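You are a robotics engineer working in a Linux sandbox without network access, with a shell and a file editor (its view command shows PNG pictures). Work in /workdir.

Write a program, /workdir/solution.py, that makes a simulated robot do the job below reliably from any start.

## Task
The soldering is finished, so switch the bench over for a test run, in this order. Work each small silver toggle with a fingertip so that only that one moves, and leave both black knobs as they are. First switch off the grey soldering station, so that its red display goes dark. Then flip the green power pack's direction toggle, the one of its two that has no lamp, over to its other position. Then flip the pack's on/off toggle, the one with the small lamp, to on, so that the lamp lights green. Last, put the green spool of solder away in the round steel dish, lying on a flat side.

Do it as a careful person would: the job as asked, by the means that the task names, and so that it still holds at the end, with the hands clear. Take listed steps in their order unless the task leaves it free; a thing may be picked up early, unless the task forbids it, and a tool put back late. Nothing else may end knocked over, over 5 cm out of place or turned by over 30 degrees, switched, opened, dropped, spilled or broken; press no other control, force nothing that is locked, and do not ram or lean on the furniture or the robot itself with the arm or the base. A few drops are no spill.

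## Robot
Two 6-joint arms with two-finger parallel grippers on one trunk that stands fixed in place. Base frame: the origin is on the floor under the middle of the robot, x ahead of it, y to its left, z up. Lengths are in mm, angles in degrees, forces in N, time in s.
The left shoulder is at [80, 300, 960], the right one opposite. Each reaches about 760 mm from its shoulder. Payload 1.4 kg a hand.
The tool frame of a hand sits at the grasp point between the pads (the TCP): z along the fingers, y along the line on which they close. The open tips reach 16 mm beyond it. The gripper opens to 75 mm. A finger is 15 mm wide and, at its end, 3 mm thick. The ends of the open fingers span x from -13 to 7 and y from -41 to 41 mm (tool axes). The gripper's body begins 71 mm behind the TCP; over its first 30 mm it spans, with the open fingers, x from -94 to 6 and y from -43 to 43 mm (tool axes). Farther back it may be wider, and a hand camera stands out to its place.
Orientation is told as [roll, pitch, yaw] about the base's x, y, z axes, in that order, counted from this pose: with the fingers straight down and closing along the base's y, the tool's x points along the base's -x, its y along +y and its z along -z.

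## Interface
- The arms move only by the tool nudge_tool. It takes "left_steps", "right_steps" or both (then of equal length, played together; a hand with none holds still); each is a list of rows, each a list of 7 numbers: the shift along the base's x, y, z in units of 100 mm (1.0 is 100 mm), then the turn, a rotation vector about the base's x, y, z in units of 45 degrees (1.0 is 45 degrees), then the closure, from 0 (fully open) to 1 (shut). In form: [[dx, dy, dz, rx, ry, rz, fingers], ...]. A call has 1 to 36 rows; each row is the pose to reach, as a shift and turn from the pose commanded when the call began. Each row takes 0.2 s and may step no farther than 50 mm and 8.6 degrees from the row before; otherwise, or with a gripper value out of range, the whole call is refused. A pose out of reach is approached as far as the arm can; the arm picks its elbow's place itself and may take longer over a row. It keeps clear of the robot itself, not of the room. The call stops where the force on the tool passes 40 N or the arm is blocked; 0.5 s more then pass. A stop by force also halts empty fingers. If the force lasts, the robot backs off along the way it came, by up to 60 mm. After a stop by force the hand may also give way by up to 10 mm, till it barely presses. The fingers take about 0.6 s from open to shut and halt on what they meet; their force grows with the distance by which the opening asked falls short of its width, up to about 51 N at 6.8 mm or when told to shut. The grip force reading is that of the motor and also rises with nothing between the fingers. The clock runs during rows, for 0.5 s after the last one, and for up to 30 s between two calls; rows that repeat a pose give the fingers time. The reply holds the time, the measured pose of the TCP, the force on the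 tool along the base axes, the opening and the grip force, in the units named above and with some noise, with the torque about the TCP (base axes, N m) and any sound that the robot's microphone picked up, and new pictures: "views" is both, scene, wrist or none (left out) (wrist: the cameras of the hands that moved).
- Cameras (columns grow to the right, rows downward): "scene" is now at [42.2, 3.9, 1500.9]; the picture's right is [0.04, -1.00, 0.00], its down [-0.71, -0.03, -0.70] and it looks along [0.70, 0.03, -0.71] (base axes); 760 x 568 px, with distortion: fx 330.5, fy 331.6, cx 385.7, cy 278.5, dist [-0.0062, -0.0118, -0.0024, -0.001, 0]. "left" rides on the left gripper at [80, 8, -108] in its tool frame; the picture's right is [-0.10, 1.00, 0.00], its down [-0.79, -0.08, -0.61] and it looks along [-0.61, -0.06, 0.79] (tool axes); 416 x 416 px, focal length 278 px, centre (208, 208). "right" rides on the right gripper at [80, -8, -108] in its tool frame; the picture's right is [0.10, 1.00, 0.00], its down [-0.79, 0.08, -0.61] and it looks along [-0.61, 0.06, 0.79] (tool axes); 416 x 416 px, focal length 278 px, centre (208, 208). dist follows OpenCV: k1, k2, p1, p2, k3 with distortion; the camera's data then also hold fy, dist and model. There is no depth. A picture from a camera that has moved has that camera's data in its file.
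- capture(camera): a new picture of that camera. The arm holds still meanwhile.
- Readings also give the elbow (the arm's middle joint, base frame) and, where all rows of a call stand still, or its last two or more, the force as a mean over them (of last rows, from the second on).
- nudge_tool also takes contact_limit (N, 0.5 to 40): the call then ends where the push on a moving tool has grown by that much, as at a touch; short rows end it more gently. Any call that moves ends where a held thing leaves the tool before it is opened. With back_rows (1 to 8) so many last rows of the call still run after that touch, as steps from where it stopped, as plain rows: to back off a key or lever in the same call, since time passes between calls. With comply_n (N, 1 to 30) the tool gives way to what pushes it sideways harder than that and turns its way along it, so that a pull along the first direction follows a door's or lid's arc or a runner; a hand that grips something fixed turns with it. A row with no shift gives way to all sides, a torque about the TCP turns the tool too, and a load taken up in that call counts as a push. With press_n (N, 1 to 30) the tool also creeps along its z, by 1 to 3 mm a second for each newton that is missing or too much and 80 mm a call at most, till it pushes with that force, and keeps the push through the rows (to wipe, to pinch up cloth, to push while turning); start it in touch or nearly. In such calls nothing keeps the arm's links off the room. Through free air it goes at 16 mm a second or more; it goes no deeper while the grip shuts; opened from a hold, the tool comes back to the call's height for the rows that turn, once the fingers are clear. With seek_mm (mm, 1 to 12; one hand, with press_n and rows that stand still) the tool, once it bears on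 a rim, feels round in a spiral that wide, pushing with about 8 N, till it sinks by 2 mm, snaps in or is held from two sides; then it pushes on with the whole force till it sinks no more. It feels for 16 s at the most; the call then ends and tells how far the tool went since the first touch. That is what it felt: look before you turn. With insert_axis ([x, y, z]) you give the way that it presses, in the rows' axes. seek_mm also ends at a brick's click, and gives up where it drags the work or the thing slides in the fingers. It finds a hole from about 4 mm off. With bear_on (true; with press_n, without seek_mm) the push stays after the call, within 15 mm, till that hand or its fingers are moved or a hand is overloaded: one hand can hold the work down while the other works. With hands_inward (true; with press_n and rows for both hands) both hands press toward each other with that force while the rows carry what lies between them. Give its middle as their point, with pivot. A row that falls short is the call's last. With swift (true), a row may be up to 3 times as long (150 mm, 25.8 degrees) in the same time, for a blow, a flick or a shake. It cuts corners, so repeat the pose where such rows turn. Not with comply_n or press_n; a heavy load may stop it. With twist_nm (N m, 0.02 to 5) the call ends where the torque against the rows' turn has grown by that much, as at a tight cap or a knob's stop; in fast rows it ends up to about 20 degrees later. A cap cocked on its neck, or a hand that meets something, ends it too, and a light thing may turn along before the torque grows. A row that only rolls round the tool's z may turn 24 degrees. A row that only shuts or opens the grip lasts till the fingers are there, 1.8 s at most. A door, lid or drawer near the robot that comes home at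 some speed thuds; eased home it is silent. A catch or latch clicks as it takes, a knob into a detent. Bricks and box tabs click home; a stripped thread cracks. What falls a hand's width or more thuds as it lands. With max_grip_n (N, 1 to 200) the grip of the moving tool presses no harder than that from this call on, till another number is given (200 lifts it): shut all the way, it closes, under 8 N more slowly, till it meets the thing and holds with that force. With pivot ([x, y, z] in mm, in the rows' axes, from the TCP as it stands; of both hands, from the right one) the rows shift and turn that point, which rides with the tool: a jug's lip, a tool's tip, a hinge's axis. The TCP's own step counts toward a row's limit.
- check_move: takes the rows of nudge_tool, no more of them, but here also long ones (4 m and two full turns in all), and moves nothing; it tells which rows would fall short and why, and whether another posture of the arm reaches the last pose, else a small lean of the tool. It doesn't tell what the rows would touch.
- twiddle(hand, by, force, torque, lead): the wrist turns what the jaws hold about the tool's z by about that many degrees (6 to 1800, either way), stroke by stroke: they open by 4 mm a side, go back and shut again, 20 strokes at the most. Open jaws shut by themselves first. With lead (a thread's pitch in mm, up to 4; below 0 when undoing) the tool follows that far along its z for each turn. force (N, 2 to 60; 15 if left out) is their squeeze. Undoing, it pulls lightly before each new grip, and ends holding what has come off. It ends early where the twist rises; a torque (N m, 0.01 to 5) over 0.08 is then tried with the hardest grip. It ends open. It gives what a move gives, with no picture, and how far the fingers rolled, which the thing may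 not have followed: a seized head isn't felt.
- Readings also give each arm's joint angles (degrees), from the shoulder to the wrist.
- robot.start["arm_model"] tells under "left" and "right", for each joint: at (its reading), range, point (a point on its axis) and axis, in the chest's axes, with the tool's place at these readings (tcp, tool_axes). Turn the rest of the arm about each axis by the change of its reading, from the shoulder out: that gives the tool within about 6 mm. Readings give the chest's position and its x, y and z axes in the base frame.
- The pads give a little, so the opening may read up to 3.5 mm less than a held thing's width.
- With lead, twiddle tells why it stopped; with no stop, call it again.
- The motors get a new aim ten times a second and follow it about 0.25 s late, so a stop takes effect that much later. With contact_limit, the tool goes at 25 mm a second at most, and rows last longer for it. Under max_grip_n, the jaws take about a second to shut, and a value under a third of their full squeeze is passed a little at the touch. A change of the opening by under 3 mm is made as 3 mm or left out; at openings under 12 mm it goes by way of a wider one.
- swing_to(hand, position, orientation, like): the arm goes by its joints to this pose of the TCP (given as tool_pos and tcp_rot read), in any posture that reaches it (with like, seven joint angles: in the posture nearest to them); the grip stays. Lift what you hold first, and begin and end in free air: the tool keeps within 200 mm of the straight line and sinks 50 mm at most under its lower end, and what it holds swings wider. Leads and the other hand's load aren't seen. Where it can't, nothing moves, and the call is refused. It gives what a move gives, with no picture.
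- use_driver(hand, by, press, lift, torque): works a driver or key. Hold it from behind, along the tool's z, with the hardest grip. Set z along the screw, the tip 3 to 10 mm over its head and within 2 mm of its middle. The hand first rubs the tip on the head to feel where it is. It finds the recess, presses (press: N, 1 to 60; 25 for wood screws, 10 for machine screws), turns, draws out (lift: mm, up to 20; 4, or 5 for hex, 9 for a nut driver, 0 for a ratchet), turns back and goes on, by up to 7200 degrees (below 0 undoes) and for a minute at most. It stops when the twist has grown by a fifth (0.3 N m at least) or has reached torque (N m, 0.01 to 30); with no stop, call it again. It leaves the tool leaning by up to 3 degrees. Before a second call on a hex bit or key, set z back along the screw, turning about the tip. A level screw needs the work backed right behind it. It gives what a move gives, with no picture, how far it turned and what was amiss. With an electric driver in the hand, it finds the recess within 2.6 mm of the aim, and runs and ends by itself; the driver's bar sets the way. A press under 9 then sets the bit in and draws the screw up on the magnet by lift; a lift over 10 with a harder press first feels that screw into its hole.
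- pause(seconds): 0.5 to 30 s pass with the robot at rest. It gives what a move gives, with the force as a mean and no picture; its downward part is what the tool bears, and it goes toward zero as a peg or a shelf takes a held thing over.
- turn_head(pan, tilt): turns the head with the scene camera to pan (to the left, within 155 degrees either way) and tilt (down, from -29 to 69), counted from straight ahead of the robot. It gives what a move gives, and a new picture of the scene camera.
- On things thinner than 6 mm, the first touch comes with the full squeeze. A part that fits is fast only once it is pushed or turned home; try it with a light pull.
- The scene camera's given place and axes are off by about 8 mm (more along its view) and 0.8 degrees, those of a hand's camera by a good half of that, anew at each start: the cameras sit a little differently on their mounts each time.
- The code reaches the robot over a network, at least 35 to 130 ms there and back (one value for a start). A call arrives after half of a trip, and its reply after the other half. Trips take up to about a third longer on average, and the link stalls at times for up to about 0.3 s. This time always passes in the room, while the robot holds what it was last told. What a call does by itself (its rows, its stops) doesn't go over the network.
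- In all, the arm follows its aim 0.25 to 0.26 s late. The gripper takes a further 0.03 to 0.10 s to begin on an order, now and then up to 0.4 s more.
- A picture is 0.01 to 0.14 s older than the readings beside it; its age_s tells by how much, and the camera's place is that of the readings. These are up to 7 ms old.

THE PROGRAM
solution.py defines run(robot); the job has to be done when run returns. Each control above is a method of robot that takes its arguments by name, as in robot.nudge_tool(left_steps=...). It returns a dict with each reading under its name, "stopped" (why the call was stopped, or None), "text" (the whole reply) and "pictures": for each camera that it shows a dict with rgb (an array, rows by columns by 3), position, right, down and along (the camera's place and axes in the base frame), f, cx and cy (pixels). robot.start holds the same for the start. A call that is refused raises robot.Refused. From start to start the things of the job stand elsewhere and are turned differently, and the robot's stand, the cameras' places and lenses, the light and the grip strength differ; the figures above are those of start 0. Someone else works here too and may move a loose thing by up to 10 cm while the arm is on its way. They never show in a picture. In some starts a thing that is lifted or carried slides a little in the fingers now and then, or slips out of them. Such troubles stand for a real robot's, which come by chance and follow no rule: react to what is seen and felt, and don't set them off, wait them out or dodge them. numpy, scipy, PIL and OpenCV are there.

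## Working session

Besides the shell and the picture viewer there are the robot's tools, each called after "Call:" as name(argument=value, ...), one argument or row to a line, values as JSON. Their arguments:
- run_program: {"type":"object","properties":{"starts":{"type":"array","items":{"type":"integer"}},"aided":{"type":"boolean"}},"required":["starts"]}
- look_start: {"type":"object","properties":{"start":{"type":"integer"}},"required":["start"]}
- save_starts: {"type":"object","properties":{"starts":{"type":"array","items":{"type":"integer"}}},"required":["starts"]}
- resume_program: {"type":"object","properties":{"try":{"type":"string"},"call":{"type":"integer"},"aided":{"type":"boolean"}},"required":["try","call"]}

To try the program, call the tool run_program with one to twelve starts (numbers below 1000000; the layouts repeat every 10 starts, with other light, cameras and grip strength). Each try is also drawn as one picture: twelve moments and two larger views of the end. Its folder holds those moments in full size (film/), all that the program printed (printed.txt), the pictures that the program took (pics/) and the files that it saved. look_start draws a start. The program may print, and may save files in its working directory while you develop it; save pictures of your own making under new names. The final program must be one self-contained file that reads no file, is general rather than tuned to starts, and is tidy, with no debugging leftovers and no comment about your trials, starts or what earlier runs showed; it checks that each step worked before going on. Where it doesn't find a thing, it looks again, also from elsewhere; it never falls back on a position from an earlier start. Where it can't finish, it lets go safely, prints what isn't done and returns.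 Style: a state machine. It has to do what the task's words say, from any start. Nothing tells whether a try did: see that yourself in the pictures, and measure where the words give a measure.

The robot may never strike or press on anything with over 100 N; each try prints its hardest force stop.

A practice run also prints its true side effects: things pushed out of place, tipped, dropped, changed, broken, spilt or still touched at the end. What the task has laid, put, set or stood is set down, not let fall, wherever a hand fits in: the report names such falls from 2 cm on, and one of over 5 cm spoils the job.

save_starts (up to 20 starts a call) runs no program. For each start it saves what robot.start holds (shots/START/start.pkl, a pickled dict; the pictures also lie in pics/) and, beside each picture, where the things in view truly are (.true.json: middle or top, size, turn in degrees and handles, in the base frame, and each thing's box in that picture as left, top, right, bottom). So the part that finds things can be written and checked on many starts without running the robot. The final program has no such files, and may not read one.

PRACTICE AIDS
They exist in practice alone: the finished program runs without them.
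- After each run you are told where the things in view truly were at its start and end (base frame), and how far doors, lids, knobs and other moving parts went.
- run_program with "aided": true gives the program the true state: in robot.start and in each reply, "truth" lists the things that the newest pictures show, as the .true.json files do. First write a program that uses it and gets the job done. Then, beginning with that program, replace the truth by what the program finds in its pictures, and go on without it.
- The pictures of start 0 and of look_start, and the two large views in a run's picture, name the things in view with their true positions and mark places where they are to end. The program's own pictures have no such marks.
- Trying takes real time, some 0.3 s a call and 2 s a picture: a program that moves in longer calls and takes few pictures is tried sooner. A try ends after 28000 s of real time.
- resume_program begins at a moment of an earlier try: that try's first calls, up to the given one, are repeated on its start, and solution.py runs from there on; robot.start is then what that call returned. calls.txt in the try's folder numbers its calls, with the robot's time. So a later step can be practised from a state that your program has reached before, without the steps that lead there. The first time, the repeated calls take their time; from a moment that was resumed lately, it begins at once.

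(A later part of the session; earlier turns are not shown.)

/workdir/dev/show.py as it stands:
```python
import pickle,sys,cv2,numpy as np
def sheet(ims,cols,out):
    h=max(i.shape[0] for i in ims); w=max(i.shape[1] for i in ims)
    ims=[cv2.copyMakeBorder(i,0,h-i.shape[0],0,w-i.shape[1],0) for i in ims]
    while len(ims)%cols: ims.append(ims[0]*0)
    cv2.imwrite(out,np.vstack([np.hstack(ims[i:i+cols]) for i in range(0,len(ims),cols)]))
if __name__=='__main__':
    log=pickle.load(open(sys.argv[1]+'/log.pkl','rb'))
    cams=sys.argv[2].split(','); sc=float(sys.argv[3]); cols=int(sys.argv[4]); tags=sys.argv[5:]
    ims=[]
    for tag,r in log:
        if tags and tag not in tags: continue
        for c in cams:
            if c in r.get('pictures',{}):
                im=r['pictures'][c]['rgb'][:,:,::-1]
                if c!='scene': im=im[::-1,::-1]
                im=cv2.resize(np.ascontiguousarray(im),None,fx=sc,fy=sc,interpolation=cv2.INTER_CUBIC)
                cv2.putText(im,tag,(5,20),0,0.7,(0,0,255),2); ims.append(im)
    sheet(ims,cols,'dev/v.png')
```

```bash
cd /workdir && cat src/g_job.py
```

```text
# ---------------------------------------------------------------- the job

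GRIP = np.array([-5.0, 0.0, 0.0])       # where the middle of the spool's upper face is held, tool frame
CARRY = DISH_HEIGHT + 20                # the spool travels this high over the bench


@dataclass
class Switch:
    """One toggle to flip, toward +y (side 1) or -y (side -1) of its panel; side 0 is not yet known."""
    task: str
    panel: Panel
    toggle: str
    side: int
    light_shows_done: callable = None
    done: bool = False

    def check(self, view, pose):
        if self.light_shows_done:
            self.done = self.light_shows_done(view, pose)
        else:
            lean = lean_of(view, self.panel, pose, self.toggle)
            self.side = self.side or -lean
            self.done = lean == self.side


class Job:
    """A state machine: each state is a method that returns the next state, or None at the end."""
    HEAD_AIMS = ((0, 42), (-20, 48), (20, 48), (0, 30), (-40, 42))
    VIEW_SHIFTS = (0, -12, 12)
    MOST_SETBACKS = 7

    def __init__(self, robot):
        self.robot = robot
        self.left, self.right = Arm(robot, "left"), Arm(robot, "right")
        self.switches = [
            Switch("switch off the soldering station", STATION, "power", -1,
                   lambda view, pose: not display_is_lit(view, pose)),
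            Switch("flip the direction toggle", PACK, "direction", 0),
            Switch("switch on the power pack", PACK, "power", 1, lamp_is_lit)]
        self.placed = {}            # each panel with its level pose
        self.close = {}             # the same, as the left hand's camera sees them from where it is
        self.stroke = None
        self.spool = None           # the pose of the spool's visible face, where it lay last
        self.held = None            # the same in the tool frame, while the hand has it
        self.dish = None            # the pose of the dish's rim
        self.stowed = False
        self.setbacks = 0           # since the last finished step
        self.tries = 0              # strokes or draws since the last finished step or setback

    def run(self):
        state = self.survey_panels
        while state:
            try:
                print('STATE', state.__name__, now())
                state = state()
            except (Trouble, self.robot.Refused) as trouble:
                print(f"Setback in {state.__name__}: {trouble}")
                self.setbacks, self.tries = self.setbacks + 1, 0
                state = (self.recover if self.setbacks <= self.MOST_SETBACKS
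                         else self.give_up if self.setbacks <= self.MOST_SETBACKS + 2 else None)
        for switch in self.switches:
            if not switch.done:
                print(f"Not done: {switch.task}")
        if not self.stowed:
            print("Not done: put the spool in the dish")

    @property
    def switch(self):
        """The first switch that is still to be flipped."""
        return next((switch for switch in self.switches if not switch.done), None)

    @property
    def view_shift(self):
        """After a setback, things are looked at from another side."""
        return self.VIEW_SHIFTS[self.setbacks % len(self.VIEW_SHIFTS)]

    def scenes(self):
        for number in range(len(self.HEAD_AIMS)):
            pan, tilt = self.HEAD_AIMS[(number + self.setbacks) % len(self.HEAD_AIMS)]
            yield View(self.robot.turn_head(pan=pan, tilt=tilt)["pictures"]["scene"])

    def count_try(self, failure):
        self.tries += 1
        if self.tries > 3:
            raise Trouble(failure)

    # -------- the toggles

    def survey_panels(self):
        for view in self.scenes():
            heights = self.left.home.p[2] + np.array([-35, 15, 65])
            for panel in (PACK, STATION):
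                _, rough = search_panel(view, panel, np.array([650, 0, heights[-1]]), 420, range(0, 360, 10), heights, 4)
                score, pose = search_panel(view, panel, rough.p, 30, rough.yaw + np.arange(-8, 9, 2),
                                           rough.p[2] + np.arange(-40, 41, 10) * (panel is PACK), 2)
                print('scene', panel.name, round(score, 2), pose.p, pose.yaw)
                if score < 0.4:
                    break
                self.placed[panel.name] = (panel, pose)
                heights = [pose.p[2] - PACK.size[2] + STATION.size[2]]
            else:
                return self.inspect_panel
        raise Trouble("the power pack and the soldering station are not both in sight")

    def look_at_panel(self, search):
        """A picture from the left hand, and the exact pose in it of the present switch's panel."""
        view, panel = self.left.look(), self.switch.panel
        guess = self.close[panel.name][1]
        pose = None if search else track_panel(view, panel, guess)
        if pose is None:
            score, rough = search_panel(view, panel, guess.p, 70, guess.yaw + np.arange(-12, 13, 4),
                                        guess.p[2] + np.arange(-50, 41, 10), 2)
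            pose = track_panel(view, panel, rough)
            print('search', round(score, 2), rough.p)
        if pose is None:
            raise Trouble(f"the hand's camera does not find the {panel.name}")
        fix = pose @ guess.inverse()
        self.close = {name: (other, fix @ place) for name, (other, place) in self.close.items()}
        note('pose', panel.name, pose.p, pose.R); print('pose', pose.p, turn_between(np.eye(3), pose.R))
        return view, pose

    def inspect_panel(self):
        """Look at the present panel from close by, and see which of its switches are right."""
        arm, before = self.left, self.switch
        panel = before.panel
        if not arm.calibrated:
            calibrate(arm)
        short, over, dip, roll = panel.vantage
        middle = self.placed[panel.name][1].p
        bearing = arm.linkage.bearing(middle)
        arm.closure = 0.0
        arm.move(tool_at(middle + turn(UP * bearing) @ (-short, self.view_shift, over), hand_axes(bearing, dip, roll)))
        self.close, self.stroke = dict(self.placed), None
        view, pose = self.look_at_panel(search=True)
        self.placed = {name: (other, place.shifted(pose.p - middle)) for name, (other, place) in self.placed.items()}
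        for switch in self.switches:
            if switch.panel is panel:
                switch.check(view, pose)
        if before.done:
            self.setbacks = self.tries = 0
        if self.switch is None:
            return self.survey_spool
        if self.switch.panel is not panel:
            return self.inspect_panel
        self.count_try("the toggle does not go over")
        return self.hover_over_toggle

    def replan_stroke(self):
        switch = self.switch
        self.stroke = plan_stroke(self.left.linkage, self.close, switch.panel, switch.toggle, switch.side, self.stroke)
        print('  plan', np.array(self.stroke.info), 'progress', self.stroke.progress(self.left.tool))
        return self.stroke

    def hover_over_toggle(self):
        arm, stroke = self.left, self.replan_stroke()
        arm.closure = 1 - stroke.width / OPEN_WIDTH
        arm.move(stroke.tool_for(stroke.START, above=45))
        for number in range(6):
            self.look_at_panel(search=False)
            stroke = self.replan_stroke()
            beyond, along, _ = stroke.progress(arm.tool)
            if number and abs(beyond) < 1.8 and abs(along - stroke.START) < 4:
                return self.lower_finger
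            arm.move(stroke.tool_for(stroke.START, above=28), step=10)
        raise Trouble("the fingertip does not come to its place over the toggle")

    def lower_finger(self):
        arm, switch, stroke = self.left, self.switch, self.stroke
        for _ in range(3):
            arm.settle(arm.tool.out(TIP)[2] - stroke.progress(arm.tool)[2])
            _, pose = self.look_at_panel(search=False)
            stroke = Stroke(arm.linkage, switch.panel, pose, switch.toggle, switch.side, stroke.width, stroke.posture)
            beyond, along, above = stroke.progress(arm.tool)
            print('  progress', stroke.progress(arm.tool))
            if abs(above) < 3:
                break
        if abs(beyond) > 3.5 or along > stroke.START + 8 or abs(above) > 4.5:
            raise Trouble("the fingertip is not beside the lever")
        self.stroke = stroke
        return self.flip_toggle

    def flip_toggle(self):
        """Push ever harder until the toggle clicks, ease off, and lift the finger out."""
        arm, stroke = self.left, self.stroke
        aimed = stroke.progress(arm.tool)[1]
        for aim in (13, 18, 23, 28):
            reply = arm.push(left=stroke.way * (aim - aimed))
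            aimed, along = aim, stroke.progress(arm.tool)[1]
            print('  sweep', aim, stroke.progress(arm.tool), reply['left_wrist_force'], 'click' in reply['text'])
            if "click" in reply["text"] or reply["stopped"] or along > stroke.END:
                break
        arm.push(left=stroke.way * (along - aimed - 6 * (along < 10)))
        print('  eased', stroke.progress(arm.tool))
        arm.rise(50)
        return self.inspect_panel

    # -------- the spool

    def survey_spool(self):
        """Find the dish, and the spool unless the hand has it, with the arms out of the way."""
        self.clear_view()
        bench = self.placed[PACK.name][1].p[2] - PACK.size[2]
        for view in self.scenes():
            dish = search_dish(view, self.placed[PACK.name][1].p - UP * (PACK.size[2] - DISH_HEIGHT), 500, 4)
            spots = [place for place in green_spots(view, bench)
                     if gap_to_panels(place[None], self.placed.values()) > 30
                     and np.linalg.norm(place - self.right.linkage.points[1]) < 850]
            print('spots', spots)
            if dish is not None and self.held:
                self.dish = Pose(np.r_[dish[:2], self.dish.p[2]], self.dish.R)
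                return self.carry_spool
            if dish is not None and spots:
                self.spool, self.dish = level(spots[self.setbacks // 2 % len(spots)]), level(dish)
                return self.approach_spool
        raise Trouble("the spool and the dish are not both in sight")

    def clear_view(self):
        for arm in (self.left, self.right):
            lift_clear(arm)
        for arm in (self.left, self.right):
            if not self.held:
                arm.closure = 0.0
                arm.move(Pose(arm.home.p + UP * 130, hand_axes(0, 75, 0)))
        aside = -35 if not self.held else -5
        self.right.turn_joints(np.eye(6)[0] * self.right.linkage.signs[0] * (aside - self.right.linkage.bearing(self.right.tool.p)), 30)

    def look_at_spool(self):
        """Find the spool in the hand's camera, and the dish too where it stands near."""
        view = self.right.look()
        spool = find_spool(view, self.spool.p, 180)
        if spool is None:
            raise Trouble("the hand's camera does not find the spool")
        self.spool = spool
        if np.linalg.norm(spool.p - self.dish.p) < 200:
            self.dish = find_dish(view, Pose(self.dish.p, spool.R if is_flat(spool) else np.eye(3)), 60) or self.dish
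        return view

    def spool_is_in_dish(self):
        return np.linalg.norm(self.dish.into(self.spool.p)[:2]) < DISH_RADIUS - SPOOL_RADIUS

    def gap_to_things(self, points, floor):
        """The least distance to the panels, the dish, and the plane through `floor`."""
        x, y, z = self.dish.into(points).T
        to_wall = np.abs(np.hypot(x, y) - DISH_RADIUS + 3 - np.clip(z, -25, 0) * 0.4) - 3
        to_dish = np.hypot(np.maximum(to_wall, 0), np.maximum(z, 0)).min()
        return min(to_dish, floor.into(points)[:, 2].min(), gap_to_panels(points, self.placed.values()))

    def plan_over_spool(self, options, width):
        floor = self.spool @ level(-UP * SPOOL_HEIGHT)
        return choose_pose(self.right.linkage, options, width, lambda points: self.gap_to_things(points, floor))

    def plan_grasp(self):
        """Level jaws that reach well down both sides of the spool; None where there is no such pose."""
        bearing = self.right.linkage.bearing(self.spool.p)
        return self.plan_over_spool((
            ((aside / 40) ** 2 + ((66 - dip) / 15) ** 2,
             tool_at(self.spool.p, self.spool.R @ hand_axes(bearing + aside, dip, 0), GRIP))
            for aside, dip in product(range(-60, 61, 10), range(66, 45, -2))), OPEN_WIDTH)

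    def plan_press(self):
        """Shut fingertips on top of the spool, with the camera turned aside from the bench."""
        bearing = self.right.linkage.bearing(self.spool.p)
        return self.plan_over_spool((
            ((8 - past) / 8 + (45 - dip) / 25,
             tool_at(self.spool.p + turn(UP * bearing)[:, 0] * past, self.spool.R @ hand_axes(bearing, dip, 80)))
            for past, dip in product((8, 2, -4, -10), range(44, 10, -2))), 0.0)

    def approach_spool(self):
        arm = self.right
        if not arm.calibrated:
            calibrate(arm)
        bearing = arm.linkage.bearing(self.spool.p) + 2 * self.view_shift
        arm.closure = 0.0
        arm.move(tool_at(self.spool.p + turn(UP * bearing) @ (-75, 0, 75), hand_axes(bearing, 64, 0)))
        self.look_at_spool()
        if not is_flat(self.spool):
            raise Trouble("the spool is not flat")
        return self.hover_over_spool

    def hover(self, plan, point, above):
        """Bring the hand over a planned pose, such that the shoulder alone can lower it there.

        The plan is made anew after each look; the result is the pose to be reached, or None.
        """
        arm = self.right
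        for number in range(6):
            goal = plan()
            if goal is None:
                return None
            landing = arm.linkage.swung(arm.tool, up=(goal.out(point) - arm.tool.out(point))[2], point=point)
            print('  off', goal.out(point) - landing.out(point), turn_between(landing.R, goal.R))
            if (np.linalg.norm((goal.out(point) - landing.out(point))[:2]) < 4
                    and np.linalg.norm(turn_between(landing.R, goal.R)) < 6):
                return landing
            arm.move(arm.linkage.swung(goal, up=above + 15 * (number == 0)), step=20)
            self.look_at_spool()
        raise Trouble("the hand does not come to its place over the spool")

    def hover_over_spool(self):
        self.grasp = self.hover(self.plan_grasp, GRIP, 45)
        return self.grip_spool if self.grasp else self.draw_spool_nearer

    def draw_spool_nearer(self):
        """Slide a spool that lies too far off for a good grip toward the robot, under a fingertip."""
        arm = self.right
        self.count_try("the spool does not come nearer")
        arm.closure = 1.0
        if self.hover(self.plan_press, TIP, 25) is None:
            raise Trouble("the spool is out of reach")
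        arm.rise(self.spool.p[2] - arm.tool.out(TIP)[2])
        print('  touch', arm.tool.out(TIP) - self.spool.p)
        reply = arm.push(up=-45)
        print('  press', arm.tool.out(TIP) - self.spool.p, reply['right_wrist_force'])
        start = arm.tool
        outward, left, _ = turn(UP * arm.linkage.bearing(self.spool.p)).T
        stretch = np.clip(np.linalg.norm(self.spool.p - arm.linkage.points[1]) - 550, 40, 120)
        reply = arm.send([arm.linkage.joints(tool_at(start.out(TIP) - outward * way, turn(left * way / 8) @ start.R)) - arm.joints
                  for way in np.linspace(0, stretch, 21)[1:]])
        print('  drawn', stretch, arm.tool.out(TIP) - self.spool.p, reply['right_wrist_force'])
        self.spool = self.spool.shifted(arm.tool.p - start.p)
        arm.push(up=35)
        arm.rise(60)
        return self.approach_spool

    def grip_spool(self):
        arm = self.right
        arm.settle(self.grasp.out(TIP)[2], within=3)
        spool = track_spool(arm.look(), self.spool)
        if spool is None:
            raise Trouble("the spool is not between the fingers")
        print('  in jaws', arm.tool.into(spool.p) - GRIP)
        arm.settle(arm.tool.out(TIP)[2] + (spool.p - arm.tool.out(GRIP))[2], within=3)
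        arm.grip(0)
        print('  width', arm.width)
        self.spool, self.held = spool, arm.tool.inverse() @ spool
        self.look_at_load()
        if np.abs(self.held.p - GRIP).max() > 9:
            self.release()
            raise Trouble("the fingers have the spool by its edge only")
        self.dish = Pose(np.r_[self.dish.p[:2], spool.p[2] - SPOOL_HEIGHT + DISH_HEIGHT], spool.R)
        arm.settle(arm.tool.out(TIP)[2] + CARRY, within=8)
        return self.carry_spool

    def check_hold(self):
        if not -6 < self.right.width - 2 * SPOOL_RADIUS < 3:
            self.held = None
            raise Trouble("the spool is not in the fingers")

    def look_at_load(self):
        """See how the spool sits in the fingers. The picture comes back with the spool marked as hidden."""
        arm = self.right
        view = arm.look()
        self.check_hold()
        face = track_spool(view, arm.tool @ self.held)
        if face:
            self.held = arm.tool.inverse() @ face
        print('  held', arm.width, self.held.p - GRIP)
        covered = np.uint8(view.hidden)
        fill_hull(covered, view.pixels((arm.tool @ self.held).out(np.vstack([ring(SPOOL_RADIUS + 2, z) for z in (0, -SPOOL_HEIGHT)]))), 1)
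        view.hidden = covered > 0
        return view

    def plan_rest(self):
        """The pose in which the held spool lies flat in the middle of the dish."""
        floor = self.dish @ level(UP * (DISH_FLOOR - DISH_HEIGHT))
        bearing = self.right.linkage.bearing(floor.p)
        dip = np.degrees(np.arcsin(-self.held.R[2, 2]))
        goal = choose_pose(self.right.linkage, (
            ((aside / 40) ** 2 + (tilt / 4) ** 2,
             tool_at(floor.out(UP * SPOOL_HEIGHT), floor.R @ hand_axes(bearing + aside, dip + tilt, 0), self.held.p))
            for aside, tilt in product(range(-60, 61, 10), range(-12, 13, 2))),
            60.0, lambda points: self.gap_to_things(points, self.dish @ level(-UP * DISH_HEIGHT)))
        if goal is None:
            raise Trouble("the hand cannot reach into the dish")
        return goal

    def carry_spool(self):
        arm = self.right
        for number in range(5):
            goal = self.plan_rest()
            over = arm.linkage.swung(goal, up=CARRY - DISH_FLOOR)
            print('  off', over.p - arm.tool.p, turn_between(arm.tool.R, over.R))
            if number and np.linalg.norm((over.p - arm.tool.p)[:2]) < 9 and np.linalg.norm(turn_between(arm.tool.R, over.R)) < 8:
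                self.rest = goal
                return self.set_down
            arm.glide(over)
            dish = find_dish(self.look_at_load(), self.dish, 130)
            if dish is None:
                raise Trouble("the hand's camera does not find the dish")
            self.dish = dish
        raise Trouble("the hand does not come to its place over the dish")

    def lower_load(self, height):
        """Lower the held spool until it bears on something; return how far above `height` that is."""
        arm = self.right
        arm.rise(height + 4 - arm.tool.out(TIP)[2])
        arm.push(up=-6)
        for _ in range(8):
            before = arm.tool.p[2]
            reply = arm.push(up=-10)
            print('  down', round(arm.tool.out(TIP)[2] - height, 1), arm.width, reply['right_wrist_force'])
            if before - arm.tool.p[2] < 2.5:
                arm.push(up=12)
                return arm.tool.out(TIP)[2] - height
        raise Trouble("nothing bears the spool")

    def release(self):
        self.right.grip(2 * SPOOL_RADIUS + 14)
        self.held = None

    def set_down(self):
        above = self.lower_load(self.rest.out(TIP)[2])
        self.check_hold()
        if above > 15:
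            raise Trouble("the spool does not come down to the floor of the dish")
        self.spool = self.right.tool @ self.held
        self.release()
        self.right.rise(70)
        return self.inspect_dish

    def inspect_dish(self):
        self.right.grip(OPEN_WIDTH)
        self.look_at_spool()
        print('  in dish', self.dish.into(self.spool.p))
        if not (is_flat(self.spool) and self.spool_is_in_dish()):
            raise Trouble("the spool does not lie flat in the dish")
        self.stowed = True
        return self.withdraw

    # -------- setbacks and the end

    def recover(self):
        if self.held:
            self.right.look()
            self.check_hold()
        if self.stowed:
            return self.withdraw
        if self.switch is None:
            return self.survey_spool
        self.clear_view()
        return self.survey_panels

    def give_up(self):
        """Put the spool back where it was taken from, if the hand still has it."""
        if self.held:
            self.check_hold()
            self.right.glide(self.right.linkage.swung(self.grasp, up=CARRY))
            self.lower_load(self.grasp.out(TIP)[2])
            self.release()
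        return self.withdraw

    def withdraw(self):
        for arm in (self.left, self.right):
            lift_clear(arm)
            arm.closure = 0.0
            arm.move(Pose(arm.home.p + UP * 130, hand_axes(0, 75, 0)))


def run(robot):
    Job(robot).run()
```

```bash
cd /workdir && cat src/f_spool.py dev/logwrap.py dev/dbg.sh dev/pics.py dev/views.py; ls runs | tail -12
```

```text
# ---------------------------------------------------------------- the spool and the dish

SPOOL_RADIUS, SPOOL_HEIGHT = 26.0, 26.0
DISH_RADIUS, DISH_HEIGHT, DISH_FLOOR = 74.0, 42.0, 14.0
RING = 64
FLANGE = np.vstack([ring(SPOOL_RADIUS, z, RING) for z in (0, -2)])
DISH_RIM = ring(DISH_RADIUS, 0, RING)


def greenness(view):
    red, green, blue = cv2.split(blur(view.rgb, 0.7) + 25)
    return np.log(green / np.maximum(red, 0.9 * blue))


def steeliness(view):
    red, green, blue = cv2.split(blur(view.rgb, 0.7) + 10)
    return np.clip(np.log(2 * blue / (red + green)), -0.45, 0.1)


def softened(misses):
    """Misses beyond 1 count for less and less."""
    return np.sign(misses) * np.sqrt(np.log1p(misses ** 2))


def fit_outline(view, signal, model, guess, loose):
    """Fit a round thing's outline to where `signal` drops: the share of it found, and its pose.

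    `loose` tells how far (mm, degrees) each part of the pose may well be from the guess.
    """
    x = np.zeros(6)
    for share in (0.35, 0.2, 0.1, 0.05):
        outline = view.pixels(guess.nudged(x).out(model))
        rim = outline[:RING]
        normals = (np.roll(rim, 1, 0) - np.roll(rim, -1, 0))[:, ::-1] * (1, -1)
        normals *= np.sign(np.sum(normals * (rim - rim.mean(0)))) / (np.linalg.norm(normals, axis=1)[:, None] + 1e-6)
        ends = outline[(outline @ normals.T).argmax(0)]
        span = np.clip(share * np.ptp(rim, axis=0).max() / 2, 3, 40)
        steps = np.arange(-span - 2, span + 2, 0.5)
        profile, seen = view.read(signal, ends[:, None] + steps[:, None] * normals[:, None])
        drops = (profile[:, :-6] - profile[:, 6:]) * (seen[:, :-6] & seen[:, 6:])
        found = seen[:, len(steps) // 2] & (drops.max(1) > 0.07)
        if found.sum() < RING / 3:
            return 0.0, guess
        extent = (ends * normals).sum(1) + steps[3:-3][(drops * (1 - 0.4 * (steps[3:-3] / span) ** 2)).argmax(1)]

        def misses(x):
            return ((view.pixels(guess.nudged(x).out(model)) @ normals.T).max(0) - extent)[found]

        x = least_squares(lambda x: np.r_[softened(misses(x) / (span / 4)), (1 + 20 * share) * x / loose], x).x
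    return np.sum(np.abs(misses(x)) < span / 2) / RING, guess.nudged(x)


def green_patches(view, signal):
    """The middle pixel and the length of each solid green patch, the stoutest first."""
    mask = cv2.medianBlur(np.uint8((signal > 0.11) & ~view.hidden), 3)
    depth, patches = cv2.distanceTransform(mask, cv2.DIST_L2, 5), []
    while depth.max() > 2.5 and len(patches) < 12:
        stoutest = np.unravel_index(depth.argmax(), depth.shape)
        margin = 0.5 * depth[stoutest]
        _, parts = cv2.connectedComponents(np.uint8(depth > margin))
        core = parts == parts[stoutest]
        middle, size, _ = cv2.minAreaRect(np.float32(np.argwhere(core)[:, ::-1]))
        patches.append((np.array(middle), max(size) + 2.5 * margin))
        depth[cv2.distanceTransform(np.uint8(~core), cv2.DIST_L2, 5) < 2 * margin] = 0
    return patches


def green_spots(view, bench):
    """Places on the bench with a green patch of about the spool's size, the likeliest first."""
    spots = []
    for middle, width in green_patches(view, greenness(view)):
        place = view.on_level(middle, bench + SPOOL_HEIGHT)
        size = width * view.pose.into(place)[2] / view.focal[0] / (2 * SPOOL_RADIUS)
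        if 0.6 < size < 1.6:
            spots.append((abs(np.log(size)), place))
    return [place for _, place in sorted(spots, key=lambda spot: spot[0])]


def track_spool(view, guess):
    """The spool's pose where it is close to a known one, else None. Its origin is the middle of a face."""
    view = copy(view)
    view.hidden = np.zeros_like(view.hidden)        # this close, the spool is in front of the fingers
    score, face = fit_outline(view, greenness(view), FLANGE, guess, np.array([30, 30, 30, 20, 20, 20]))
    print('track spool', score, face.p - guess.p, face.R[:, 2] * 57.3)
    return face if score > 0.5 else None


def green_share(view, signal, face):
    """How much of the visible flange is green, and how much of the other where that should peep out."""
    near, far = face.out(FLANGE[:RING] * 0.6), face.out(ring(SPOOL_RADIUS - 1.5, 1.5 - SPOOL_HEIGHT, RING))
    peeping = np.argsort(np.linalg.norm(view.pixels(far) - view.pixels(face.p), axis=1))[-RING // 3:]
    return [np.mean(view.sample(signal, points[None])[0] > 0.06) for points in (near, far[peeping])]


def find_spool(view, near, within):
    """The pose of the spool's visible face, lying flat or standing on its rims; or None."""
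    signal, best = greenness(view), (0.0, None)
    for middle, width in green_patches(view, signal):
        ray = view.ray(middle)
        facing = np.degrees(np.arctan2(-ray[1], -ray[0]))
        upright = [turn(UP * (facing + yaw)) @ turn((0, 90, 0)) for yaw in range(-75, 76, 30)]
        for axes, scale in product([np.eye(3), *upright], (1.0, 1.2, 0.83)):
            place = view.pose.p + ray * view.focal[0] * 2 * SPOOL_RADIUS / width * scale
            if np.linalg.norm((place - near)[:2]) > within or abs(place[2] - near[2]) > 70 or best[0] > 1.2:
                continue
            score, face = fit_outline(view, signal, FLANGE, Pose(place, axes), np.array([150, 150, 150, 5, 5, 40]))
            front, back = green_share(view, signal, face)
            if score > 0.6 and front > 0.7 and (is_flat(face) or back > 0.5) and abs(face.p[2] - near[2]) < 55:
                best = max(best, (score + back / 2, face), key=lambda fit: fit[0])
    print('find spool', best[0], best[1] and (best[1].p, best[1].R[:, 2] * 57.3))
    return best[1]


def is_flat(face):
    return face.R[2, 2] > np.cos(np.radians(13))


def search_dish(view, near, within, cell):
    """The middle of the dish's rim, a disc of plain steel amid yellow wood; or None."""
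    rim = int((DISH_RADIUS + 12) / cell)
    radius = cell * np.hypot(*np.mgrid[-rim:rim + 1, -rim:rim + 1])
    bands = [np.float32((radius >= DISH_RADIUS + low) & (radius < DISH_RADIUS + high))
             for low, high in ((1, 11), (-11, -1), (-DISH_RADIUS, -11))]
    steps = rim + int(within / cell)
    y, x = np.mgrid[-steps:steps + 1, -steps:steps + 1] * cell
    grid = near + np.dstack([x, y, 0 * x])
    found, seen = view.sample(steeliness(view), grid)
    shares = [cv2.matchTemplate(np.float32(seen), band / band.sum(), cv2.TM_CCORR) for band in bands]
    wood, wall, floor = (cv2.matchTemplate(found * seen, band / band.sum(), cv2.TM_CCORR) / (share + 0.02)
                         for band, share in zip(bands, shares))
    _, score, _, (i, j) = cv2.minMaxLoc(((wall + floor) / 2 - wood) * np.minimum(2 * np.minimum(*shares[:2]), 1))
    if cell > 3: print('dish', score, grid[j + rim, i + rim])
    return grid[j + rim, i + rim] if score > 0.06 else None


def find_dish(view, near, within):
    """The pose of the dish's rim in a close view, or None. `near` also tells how the bench lies."""
    signal, best = steeliness(view), (0.33, None)
    for up in (0, -12, 12):
        guess = search_dish(view, near.p + UP * up, within, 3)
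        if guess is not None:
            fit = fit_outline(view, signal, DISH_RIM, Pose(guess, near.R), np.array([150, 150, 100, 1, 1, 1]))
            best = max(best, fit, key=lambda fit: fit[0])
    print('find dish', round(best[0], 2), best[1] and (best[1].p, best[1].R[:, 2] * 57.3))
    return best[1]


def choose_pose(linkage, options, width, gap):
    """Of these (penalty, tool pose) options, the one in easy reach that best keeps clear; or None."""
    cloud = np.vstack([finger_points(width, np.arange(10, 71, 10)), body_points(width)])
    best = (10.0, None)
    for penalty, tool in options:
        reach, room = linkage.spare(tool)
        cost = penalty + risk(reach, 7) + risk(room, 5)
        if cost < best[0]:
            best = min(best, (cost + risk(gap(tool.out(cloud)), 10), tool), key=lambda option: option[0])
    if best[1]: print('choose', np.array([np.degrees(np.arcsin(-best[1].R[2, 2])), *linkage.spare(best[1]), gap(best[1].out(cloud)), best[0]]))
    return best[1]


import pickle as _pickle
np.set_printoptions(precision=1, suppress=True, linewidth=200)
LOG = []


class _Logged:
    def __init__(self, robot):
        self._robot, self.start, self.Refused = robot, robot.start, robot.Refused
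        LOG.append(("start", {}, robot.start))

    def __getattr__(self, name):
        def call(**kw):
            reply = getattr(self._robot, name)(**kw)
            LOG.append((name, kw, reply))
            return reply
        return call


def truth(name):
    for _, _, r in reversed(LOG):
        for t in r.get("truth", []):
            if t["name"] == name:
                return t


def now():
    return [x[2] for x in LOG if 'time_s' in x[2]][-1]['time_s']


def note(*a):
    LOG.append(("note", {}, {"note": a}))


_run = run


_print = print
_lines = []


def print(*a):
    line = " ".join(str(x) for x in a)
    _lines.append(line)
    if line.startswith(("Setback", "Not done", "!")):
        _print(line)


def run(robot):
    try:
        _run(_Logged(robot))
    finally:
        open("debug.txt", "w").write("\n".join(_lines) + "\n")
        _pickle.dump(LOG, open("log.pkl", "wb"))
sed -E 's/([0-9]\.[0-9]{2})[0-9]+/\1/g; s/array//g; s/  +/ /g' /workdir/runs/$1/debug.txt
import pickle,sys,cv2,numpy as np
sys.path.insert(0,'dev')
from show import sheet
log=pickle.load(open(sys.argv[1]+'/log.pkl','rb'))
pics=[];t=0
for n,kw,r in log:
    t=r.get('time_s',t)
    if n!='start':
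        for c,p in r.get('pictures',{}).items(): pics.append((t,c,p))
if len(sys.argv)==2:
    print([(i,t,c) for i,(t,c,p) in enumerate(pics)]); sys.exit()
sc=float(sys.argv[2]); cols=int(sys.argv[3]); ims=[]
idx=[]
for a in sys.argv[4:]:
    if ':' in a: idx+=list(range(len(pics)))[slice(*[int(x) if x else None for x in a.split(':')])]
    else: idx.append(int(a))
for i in idx:
    t,c,p=pics[i]
    im=np.asarray(p['rgb'])[:,:,::-1]
    if c!='scene': im=im[::-1,::-1]
    else: im=cv2.resize(np.ascontiguousarray(im),(557,416))[:,70:486]
    im=cv2.resize(np.ascontiguousarray(im),None,fx=sc,fy=sc,interpolation=cv2.INTER_CUBIC)
    cv2.putText(im,'%d t%.0f %s'%(i,t,c),(5,20),0,0.6,(0,0,255),2); ims.append(im)
sheet(ims,cols,'dev/v.png')
import sys,pickle,numpy as np,cv2
sys.path.insert(0,'.'); sys.path.insert(0,'dev')
from solution import *
from show import sheet
class R: pass
def views(run):
    log=pickle.load(open(run+'/log.pkl','rb'))
    r=R(); r.start=log[0][2]
    arms={s:Arm(r,s) for s in ('left','right')}
    out=[]
    for n,kw,rep in log[1:]:
        if n=='note':
            if rep['note'][0]=='mount': arms[rep['note'][1]].mount=Pose(*rep['note'][2:4])
            continue
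        if 'left_tool_pos' in rep:
            for a in arms.values(): a.read(rep)
        for c,p in rep.get('pictures',{}).items():
            if c=='scene': v=View(p); v.arm=None
            else:
                a=arms[c]; v=View(p,a.tool@a.mount); v.hidden=hand_outline(v,a.tool,a.width); v.tool=a.tool; v.width=a.width
            v.name=c; v.truth={t['name']:t for t in rep.get('truth',[])}
            out.append(v)
    return out
def show(v,mask=None,pts=(),sc=1.0,text=''):
    im=np.uint8(np.clip(v.rgb,0,255))[:,:,::-1].copy()
    im=cv2.resize(im,None,fx=sc,fy=sc,interpolation=cv2.INTER_CUBIC)
    if mask is not None:
        m=cv2.resize(np.uint8(mask),None,fx=sc,fy=sc,interpolation=cv2.INTER_NEAREST)
        cs,_=cv2.findContours(m,cv2.RETR_LIST,cv2.CHAIN_APPROX_NONE); cv2.drawContours(im,cs,-1,(255,0,255),1)
    for P in pts:
        for u in v.pixels(P): cv2.circle(im,tuple(np.int32((u+0.5)*sc)),1,(0,0,255),-1)
    if v.name!='scene': im=np.ascontiguousarray(im[::-1,::-1])
    else: im=np.ascontiguousarray(im[int(76*sc):int(492*sc),int(250*sc):int(666*sc)])
    cv2.putText(im,text,(5,20),0,0.6,(0,0,255),2)
    return im
013_start2
013_start3
013_start5
014_start2
014_start3
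014_start6
015_start20
015_start21
015_start22
015_start23
015_start24
015_start25
```

```bash
cd /workdir && sh dev/dbg.sh 015_start21 | cut -c1-200
```

```text
STATE survey_panels 0.0
scene power pack 0.62 [623.7 71.7 921.1] 0.0
scene soldering station 0.67 [812. 92.1 939.1] 0.0
STATE inspect_panel 1.1
mount [-0.6 0.7 0.2] [-0. -0. 0. 0.] 1
search 0.56 [814.1 71.5 979.1]
pose [837.9 74.6 964.1] [-0.1 -7.2 -0.2]
STATE hover_over_toggle 20.4
 plan [ 75. 19.1 -3. -90.8 7.2 9.4 14.9 28.3 1. 33.5 0.6] progress [-109.1 -32.3 28.7]
search 0.46 [832.3 71.8 964.1]
Setback in hover_over_toggle: the hand's camera does not find the soldering station
STATE recover 26.1
STATE survey_panels 42.5
scene power pack 0.63 [620.6 67.5 931.1] 0.0
scene soldering station 0.7 [805.9 86.1 949.1] -2.0
STATE inspect_panel 43.9
search 0.55 [832. 72.7 969.1]
pose [838.6 73.5 964.2] [ 0.1 -6.1 -0. ]
STATE hover_over_toggle 52.2
 plan [ 75. 14.2 6.8 -100.6 5.5 6.8 6.1 15.9 1. 66.2 1.4] progress [-113.7 -13. 33. ]
search 0.23 [871.4 76.3 974.2]
Setback in hover_over_toggle: the hand's camera does not find the soldering station
STATE recover 57.3
STATE survey_panels 70.4
scene power pack 0.62 [616.4 72.3 921.1] 0.0
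scene soldering station 0.66 [800.1 92. 939.1] 0.0
STATE inspect_panel 72.0
search 0.55 [812.6 73.2 979.1]
pose [835.7 74.8 964.7] [ 0.1 -7.2 -0.3]
STATE hover_over_toggle 80.5
 plan [ 75. 15.1 6. -92.9 6. 8.8 7.8 23.5 1. 55.5 0.8] progress [-118.2 -43.8 23.2]
pose [844.8 73.3 961.3] [-0.3 -6.7 -0.4]
 plan [ 75. 13.2 4.6 -96.9 3.9 5.1 4.4 20.2 1. 57.5 2.4] progress [ -8.3 -16.8 53. ]
Setback in hover_over_toggle: the left arm was stopped on its way
STATE recover 87.9
STATE survey_panels 100.5
scene power pack 0.63 [626.4 73.4 921.1] 0.0
scene soldering station 0.7 [814. 93.9 939.1] 0.0
STATE inspect_panel 101.9
search 0.56 [814.2 71.7 979.1]
pose [837.4 75.1 964.1] [-0.1 -7.2 -0.2]
STATE hover_over_toggle 110.2
 plan [ 75. 16.3 5.2 -95.5 6.6 8.6 8.2 21. 1. 56.9 0.8] progress [-108.4 -35.5 24.4]
pose [845.6 72.2 962.4] [-0.2 -7.3 -0.4]
 plan [ 75. 18.9 -4.3 -90.3 6.7 8.8 8.5 29.2 1. 30. 0.9] progress [ -7.1 -18.1 48.9]
pose [839.5 76.3 959.4] [-0.6 -7.4 -0.7]
 plan [ 75. 18.6 -3.5 -91.1 7.5 9.2 14.9 28.1 1. 32.7 0.7] progress [ 6.3 -18.2 29.6]
pose [833. 78.3 959.1] [-0.7 -7.2 -0.5]
 plan [ 75. 18.7 -3.5 -91.1 7.4 9.1 21.7 28.1 1. 32.7 0.6] progress [ 6.8 -17.8 23.2]
pose [829.5 80. 960.6] [-1.2 -7.2 -0.4]
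 plan [ 75. 18.8 -3.4 -91.7 7.5 9.1 25.2 27.4 1. 33.9 0.6] progress [ 3.3 -17.8 17.9]
pose [829.9 79.9 960.4] [-0.9 -6.9 -0.2]
 plan [ 75. 18.9 -3. -91.5 7.5 9.1 24.3 27.6 1. 34.3 0.6] progress [ 0.3 -19. 32.8]
STATE lower_finger 130.5
pose [826.8 79.5 959.2] [-1.6 -6.6 -0.1]
 progress [ 2.6 -20.1 2.7]
STATE flip_toggle 138.9
 sweep 13 [ 2.1 -5.9 2.4] [-3.0, 2.7, 1.0] False
 sweep 18 [2.3 5.6 3.9] [-3.5, 2.6, 0.1] True
 eased [ 2.4 -0.1 3.7]
STATE inspect_panel 148.1
search 0.45 [859.4 73.1 964.1]
pose [854.4 73.3 967.8] [ 0.3 -5.8 -0. ]
STATE inspect_panel 152.4
search 0.42 [633.4 49.9 959.8]
pose [661.5 38.6 936.8] [-3.1 -6.1 -1. ]
lean direction {-1: 15.02, 1: 2.87}
STATE hover_over_toggle 159.9
 plan [ 0. 11.6 44.4 74.8 6.2 9.6 16.2 40.6 1. 72.9 0.6] progress [-55.1 42.3 91.4]
search 0.33 [609.1 61.2 966.8]
Setback in hover_over_toggle: the hand's camera does not find the power pack
STATE recover 166.3
STATE survey_panels 178.4
scene power pack 0.63 [618.6 67.4 931.1] 0.0
scene soldering station 0.41 [805.9 86. 949.1] 0.0
STATE inspect_panel 179.8
search 0.46 [622.8 50.3 951.1]
pose [652.3 39.8 932.4] [-3.6 -6.2 -0.9]
lean direction {-1: 14.93, 1: 3.87}
STATE hover_over_toggle 186.9
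 plan [ 0. 11.8 46.4 75.5 6.2 10.4 17.7 41.9 1. 77.1 0.5] progress [-100.7 22.4 75.7]
search 0.32 [603.8 60.2 972.4]
Setback in hover_over_toggle: the hand's camera does not find the power pack
STATE recover 193.5
STATE survey_panels 205.7
scene power pack 0.62 [616.3 71.9 921.1] 0.0
scene soldering station 0.39 [800.1 92. 939.1] 0.0
scene power pack 0.63 [626.4 73.5 921.1] 0.0
scene soldering station 0.42 [814. 94. 939.1] 0.0
STATE inspect_panel 210.9
search 0.5 [621.9 57.9 951.1]
pose [651.3 43.3 932.5] [-3.1 -6.2 -0.9]
lean direction {-1: 24.38, 1: 6.54}
STATE hover_over_toggle 218.0
 plan [ 0. 12.5 46.8 76.7 6.2 10.5 18.1 42.2 1. 78.8 0.5] progress [-94.3 58.5 65.1]
search 0.33 [641.3 41.5 932.5]
pose [644.7 37.6 922.2] [-4.5 -5.1 -1.1]
 plan [ 0. 11. 48.6 74.4 6.2 10.8 18.4 42.5 1. 79.8 0.5] progress [ 4.6 -11.6 54.7]
pose [643.2 38. 920.5] [-4.5 -5. -1.1]
 plan [ 0. 10.9 49. 74.4 6.2 11. 18.7 42.7 1. 80.6 0.5] progress [ -0.3 -19.2 35.7]
STATE lower_finger 229.5
pose [641.9 40.5 919.4] [-4.5 -5.2 -1. ]
 progress [ 3. -20.7 4.4]
pose [641.5 40.3 919.1] [-4.6 -5.2 -1. ]
 progress [ 3.4 -20.8 0.5]
STATE flip_toggle 245.6
 sweep 13 [ 3.3 12.1 5.2] [-6.8, 3.8, -1.7] False
 sweep 18 [ 2.8 15.1 7.1] [-10.3, 5.9, -2.1] False
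 eased [ 2.9 14.3 7.9]
STATE inspect_panel 253.7
Setback in inspect_panel: the left arm was stopped on its way
STATE recover 257.7
STATE survey_panels 267.9
scene power pack 0.62 [626.4 73.6 921.1] 0.0
scene soldering station 0.41 [814. 92.1 939.1] 0.0
STATE inspect_panel 269.1
search 0.5 [618.9 56. 951.1]
pose [650.4 42.7 931.5] [-3.3 -6.2 -0.9]
lean direction {-1: 23.84, 1: 6.49}
STATE hover_over_toggle 276.1
 plan [ 0. 12.2 47.1 76.3 6.2 10.6 18. 42.2 1. 78.8 0.5] progress [-97.9 43.3 58.4]
search 0.33 [642.3 41.4 931.5]
pose [645. 36.8 922.4] [-4.3 -5.1 -1.1]
 plan [ 0. 11.2 48.4 74.6 6.2 10.7 18.3 42.4 1. 79.7 0.5] progress [ 4.1 -10.8 60.7]
pose [642.7 39.4 920.5] [-4.6 -5.1 -1. ]
 plan [ 0. 10.9 49.2 74.6 6.2 11.1 18.9 42.8 1. 81.1 0.5] progress [ 2.9 -22.5 24.3]
pose [644.2 40.7 920.7] [-4.6 -5. -0.9]
 plan [ 0. 10.9 49.1 74.6 6.2 11. 18.6 42.7 1. 80.8 0.5] progress [ -1.3 -21.9 32.7]
STATE lower_finger 291.6
pose [642.3 42.5 918.7] [-4.5 -5.2 -0.8]
 progress [ 1. -21.9 1.9]
STATE flip_toggle 297.7
 sweep 13 [ 3.5 12. 5.2] [1.4, -0.8, 0.7] False
 sweep 18 [ 2.2 15.4 4.7] [-1.1, -0.2, 0.5] False
 eased [ 0.9 15.3 5.2]
STATE inspect_panel 305.8
Setback in inspect_panel: the left arm was stopped on its way
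STATE recover 309.3
STATE survey_panels 319.6
scene power pack 0.64 [625.1 66.3 931.1] 0.0
scene soldering station 0.46 [814.2 86. 949.1] 0.0
STATE inspect_panel 321.1
search 0.46 [622.8 49.3 951.1]
pose [652.3 39. 931.6] [-3.7 -6.2 -1. ]
lean direction {-1: 16.38, 1: 3.69}
STATE hover_over_toggle 328.6
 plan [ 0. 11.6 46.5 75.2 6.2 10.4 17.6 41.8 1. 77. 0.5] progress [-98.9 25. 73. ]
search 0.31 [603. 61.8 971.6]
Setback in hover_over_toggle: the hand's camera does not find the power pack
STATE recover 335.1
STATE survey_panels 347.2
scene power pack 0.62 [623.7 71.6 921.1] 0.0
scene soldering station 0.41 [812. 91.9 939.1] 0.0
STATE inspect_panel 348.7
search 0.49 [622.3 57.1 951.1]
pose [651.4 43. 932.6] [-3. -6.1 -0.9]
lean direction {-1: 23.17, 1: 6.38}
STATE hover_over_toggle 355.6
 plan [ 0. 12.4 46.8 76.4 6.2 10.4 17.9 42. 1. 78.5 0.5] progress [-95.1 53.2 69.1]
search 0.34 [641.4 43.8 932.6]
pose [644.8 38.4 921.9] [-4.5 -5.1 -1.1]
 plan [ 0. 10.9 48.7 74.4 6.2 10.9 18.5 42.5 1. 80. 0.5] progress [ 3.5 -11.4 55.7]
pose [642.8 38.8 920.4] [-4.5 -5. -1.1]
 plan [ 0. 10.9 49.2 74.5 6.2 11. 18.7 42.8 1. 80.9 0.5] progress [ 1.4 -18. 29.8]
STATE lower_finger 366.8
pose [641.2 40.4 919.5] [-4.2 -5.1 -0.9]
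 progress [ 4.1 -19.3 2.2]
Setback in lower_finger: the fingertip is not beside the lever
STATE recover 373.0
STATE survey_panels 387.9
scene power pack 0.63 [620.5 67.4 931.1] 0.0
scene soldering station 0.42 [805.8 85.9 949.1] 0.0
STATE inspect_panel 389.2
search 0.46 [611.8 58.1 961.1]
pose [652.1 41.2 932.8] [-3.4 -6.2 -1. ]
lean direction {-1: 18.52, 1: 4.45}
STATE hover_over_toggle 396.4
 plan [ 0. 11.9 46.6 75.8 6.2 10.4 17.8 42. 1. 77.6 0.5] progress [-98.2 36.9 75.8]
search 0.31 [603.4 61.6 972.8]
Setback in hover_over_toggle: the hand's camera does not find the power pack
STATE recover 403.0
STATE survey_panels 415.2
scene power pack 0.62 [616.2 71.9 921.1] 0.0
scene soldering station 0.39 [799.9 92.1 939.1] 0.0
scene power pack 0.62 [624.4 73.6 921.1] 0.0
scene soldering station 0.42 [814. 94. 939.1] 0.0
STATE inspect_panel 420.2
search 0.48 [620.6 53.2 951.1]
pose [651. 41.2 932. ] [-3.6 -6.2 -0.9]
lean direction {-1: 20.30, 1: 5.18}
STATE hover_over_toggle 427.4
 plan [ 0. 11.9 46.8 75.8 6.2 10.5 17.8 42. 1. 78. 0.5] progress [-96.5 29.3 65.9]
search 0.33 [641.1 42. 932. ]
pose [644.9 37.4 921.6] [-4.4 -5. -1.1]
 plan [ 0. 10.9 48.6 74.4 6.2 10.8 18.3 42.3 1. 79.9 0.5] progress [ 2.6 -12.6 60.5]
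pose [642.6 38.9 920.3] [-4.5 -5. -1. ]
 plan [ 0. 10.9 49.2 74.5 6.2 11. 18.8 42.8 1. 81. 0.5] progress [ 3.3 -20.6 26.3]
pose [643. 40. 920.5] [-4.5 -5. -0.9]
 plan [ 0. 11. 49.2 74.6 6.2 11. 18.8 42.8 1. 81. 0.5] progress [ -0.7 -20.2 26.6]
STATE lower_finger 442.4
pose [641. 41.1 918.9] [-4.3 -5.3 -1. ]
 progress [ 1.4 -20.7 2.1]
STATE flip_toggle 450.5
 sweep 13 [ 2.9 11.1 2. ] [-5.1, 2.6, -2.2] False
 sweep 18 [ 2.2 15.9 2.4] [-8.4, 5.0, -2.8] False
 eased [ 2.6 14.6 5.7]
STATE inspect_panel 458.5
Setback in inspect_panel: the left arm was stopped on its way
STATE give_up 461.8
STATE withdraw 461.8
Setback in withdraw: the left arm was stopped on its way
STATE give_up 462.9
STATE withdraw 462.9
Not done: flip the direction toggle
Not done: switch on the power pack
Not done: put the spool in the dish
```

```bash
cd /workdir && python3 dev/pics.py runs/015_start21 | cut -c1-1500; ls runs/015_start21; cat runs/015_start21/printed.txt | head -30
```

```text
[(0, 1.1, 'scene'), (1, 10.7, 'left'), (2, 14.2, 'left'), (3, 20.4, 'left'), (4, 26.1, 'left'), (5, 43.9, 'scene'), (6, 52.2, 'left'), (7, 57.3, 'left'), (8, 72.0, 'scene'), (9, 80.5, 'left'), (10, 85.5, 'left'), (11, 101.9, 'scene'), (12, 110.2, 'left'), (13, 115.2, 'left'), (14, 119.3, 'left'), (15, 122.9, 'left'), (16, 126.5, 'left'), (17, 130.5, 'left'), (18, 138.9, 'left'), (19, 152.4, 'left'), (20, 159.9, 'left'), (21, 166.3, 'left'), (22, 179.8, 'scene'), (23, 186.9, 'left'), (24, 193.5, 'left'), (25, 207.2, 'scene'), (26, 210.9, 'scene'), (27, 218.0, 'left'), (28, 224.7, 'left'), (29, 229.5, 'left'), (30, 242.1, 'left'), (31, 245.6, 'left'), (32, 269.1, 'scene'), (33, 276.1, 'left'), (34, 282.8, 'left'), (35, 287.7, 'left'), (36, 291.6, 'left'), (37, 297.7, 'left'), (38, 321.1, 'scene'), (39, 328.6, 'left'),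 (40, 335.1, 'left'), (41, 348.7, 'scene'), (42, 355.6, 'left'), (43, 362.2, 'left'), (44, 366.8, 'left'), (45, 373.0, 'left'), (46, 389.2, 'scene'), (47, 396.4, 'left'), (48, 403.0, 'left'), (49, 416.8, 'scene'), (50, 420.2, 'scene'), (51, 427.4, 'left'), (52, 434.0, 'left'), (53, 438.7, 'left'), (54, 442.4, 'left'), (55, 450.5, 'left')]
calls.txt
debug.txt
film
film.png
log.pkl
pics
printed.txt
solution.py
Setback in hover_over_toggle: the hand's camera does not find the soldering station
Setback in hover_over_toggle: the hand's camera does not find the soldering station
Setback in hover_over_toggle: the left arm was stopped on its way
Setback in hover_over_toggle: the hand's camera does not find the power pack
Setback in hover_over_toggle: the hand's camera does not find the power pack
Setback in inspect_panel: the left arm was stopped on its way
Setback in inspect_panel: the left arm was stopped on its way
Setback in hover_over_toggle: the hand's camera does not find the power pack
Setback in lower_finger: the fingertip is not beside the lever
Setback in hover_over_toggle: the hand's camera does not find the power pack
Setback in inspect_panel: the left arm was stopped on its way
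Setback in withdraw: the left arm was stopped on its way
Not done: flip the direction toggle
Not done: switch on the power pack
Not done: put the spool in the dish
```

```bash
cd /workdir && python3 dev/pics.py runs/015_start21 1.0 4 3 4 7 10 20 21 28 31 37 45 54 55
```

```text
(no output)
```

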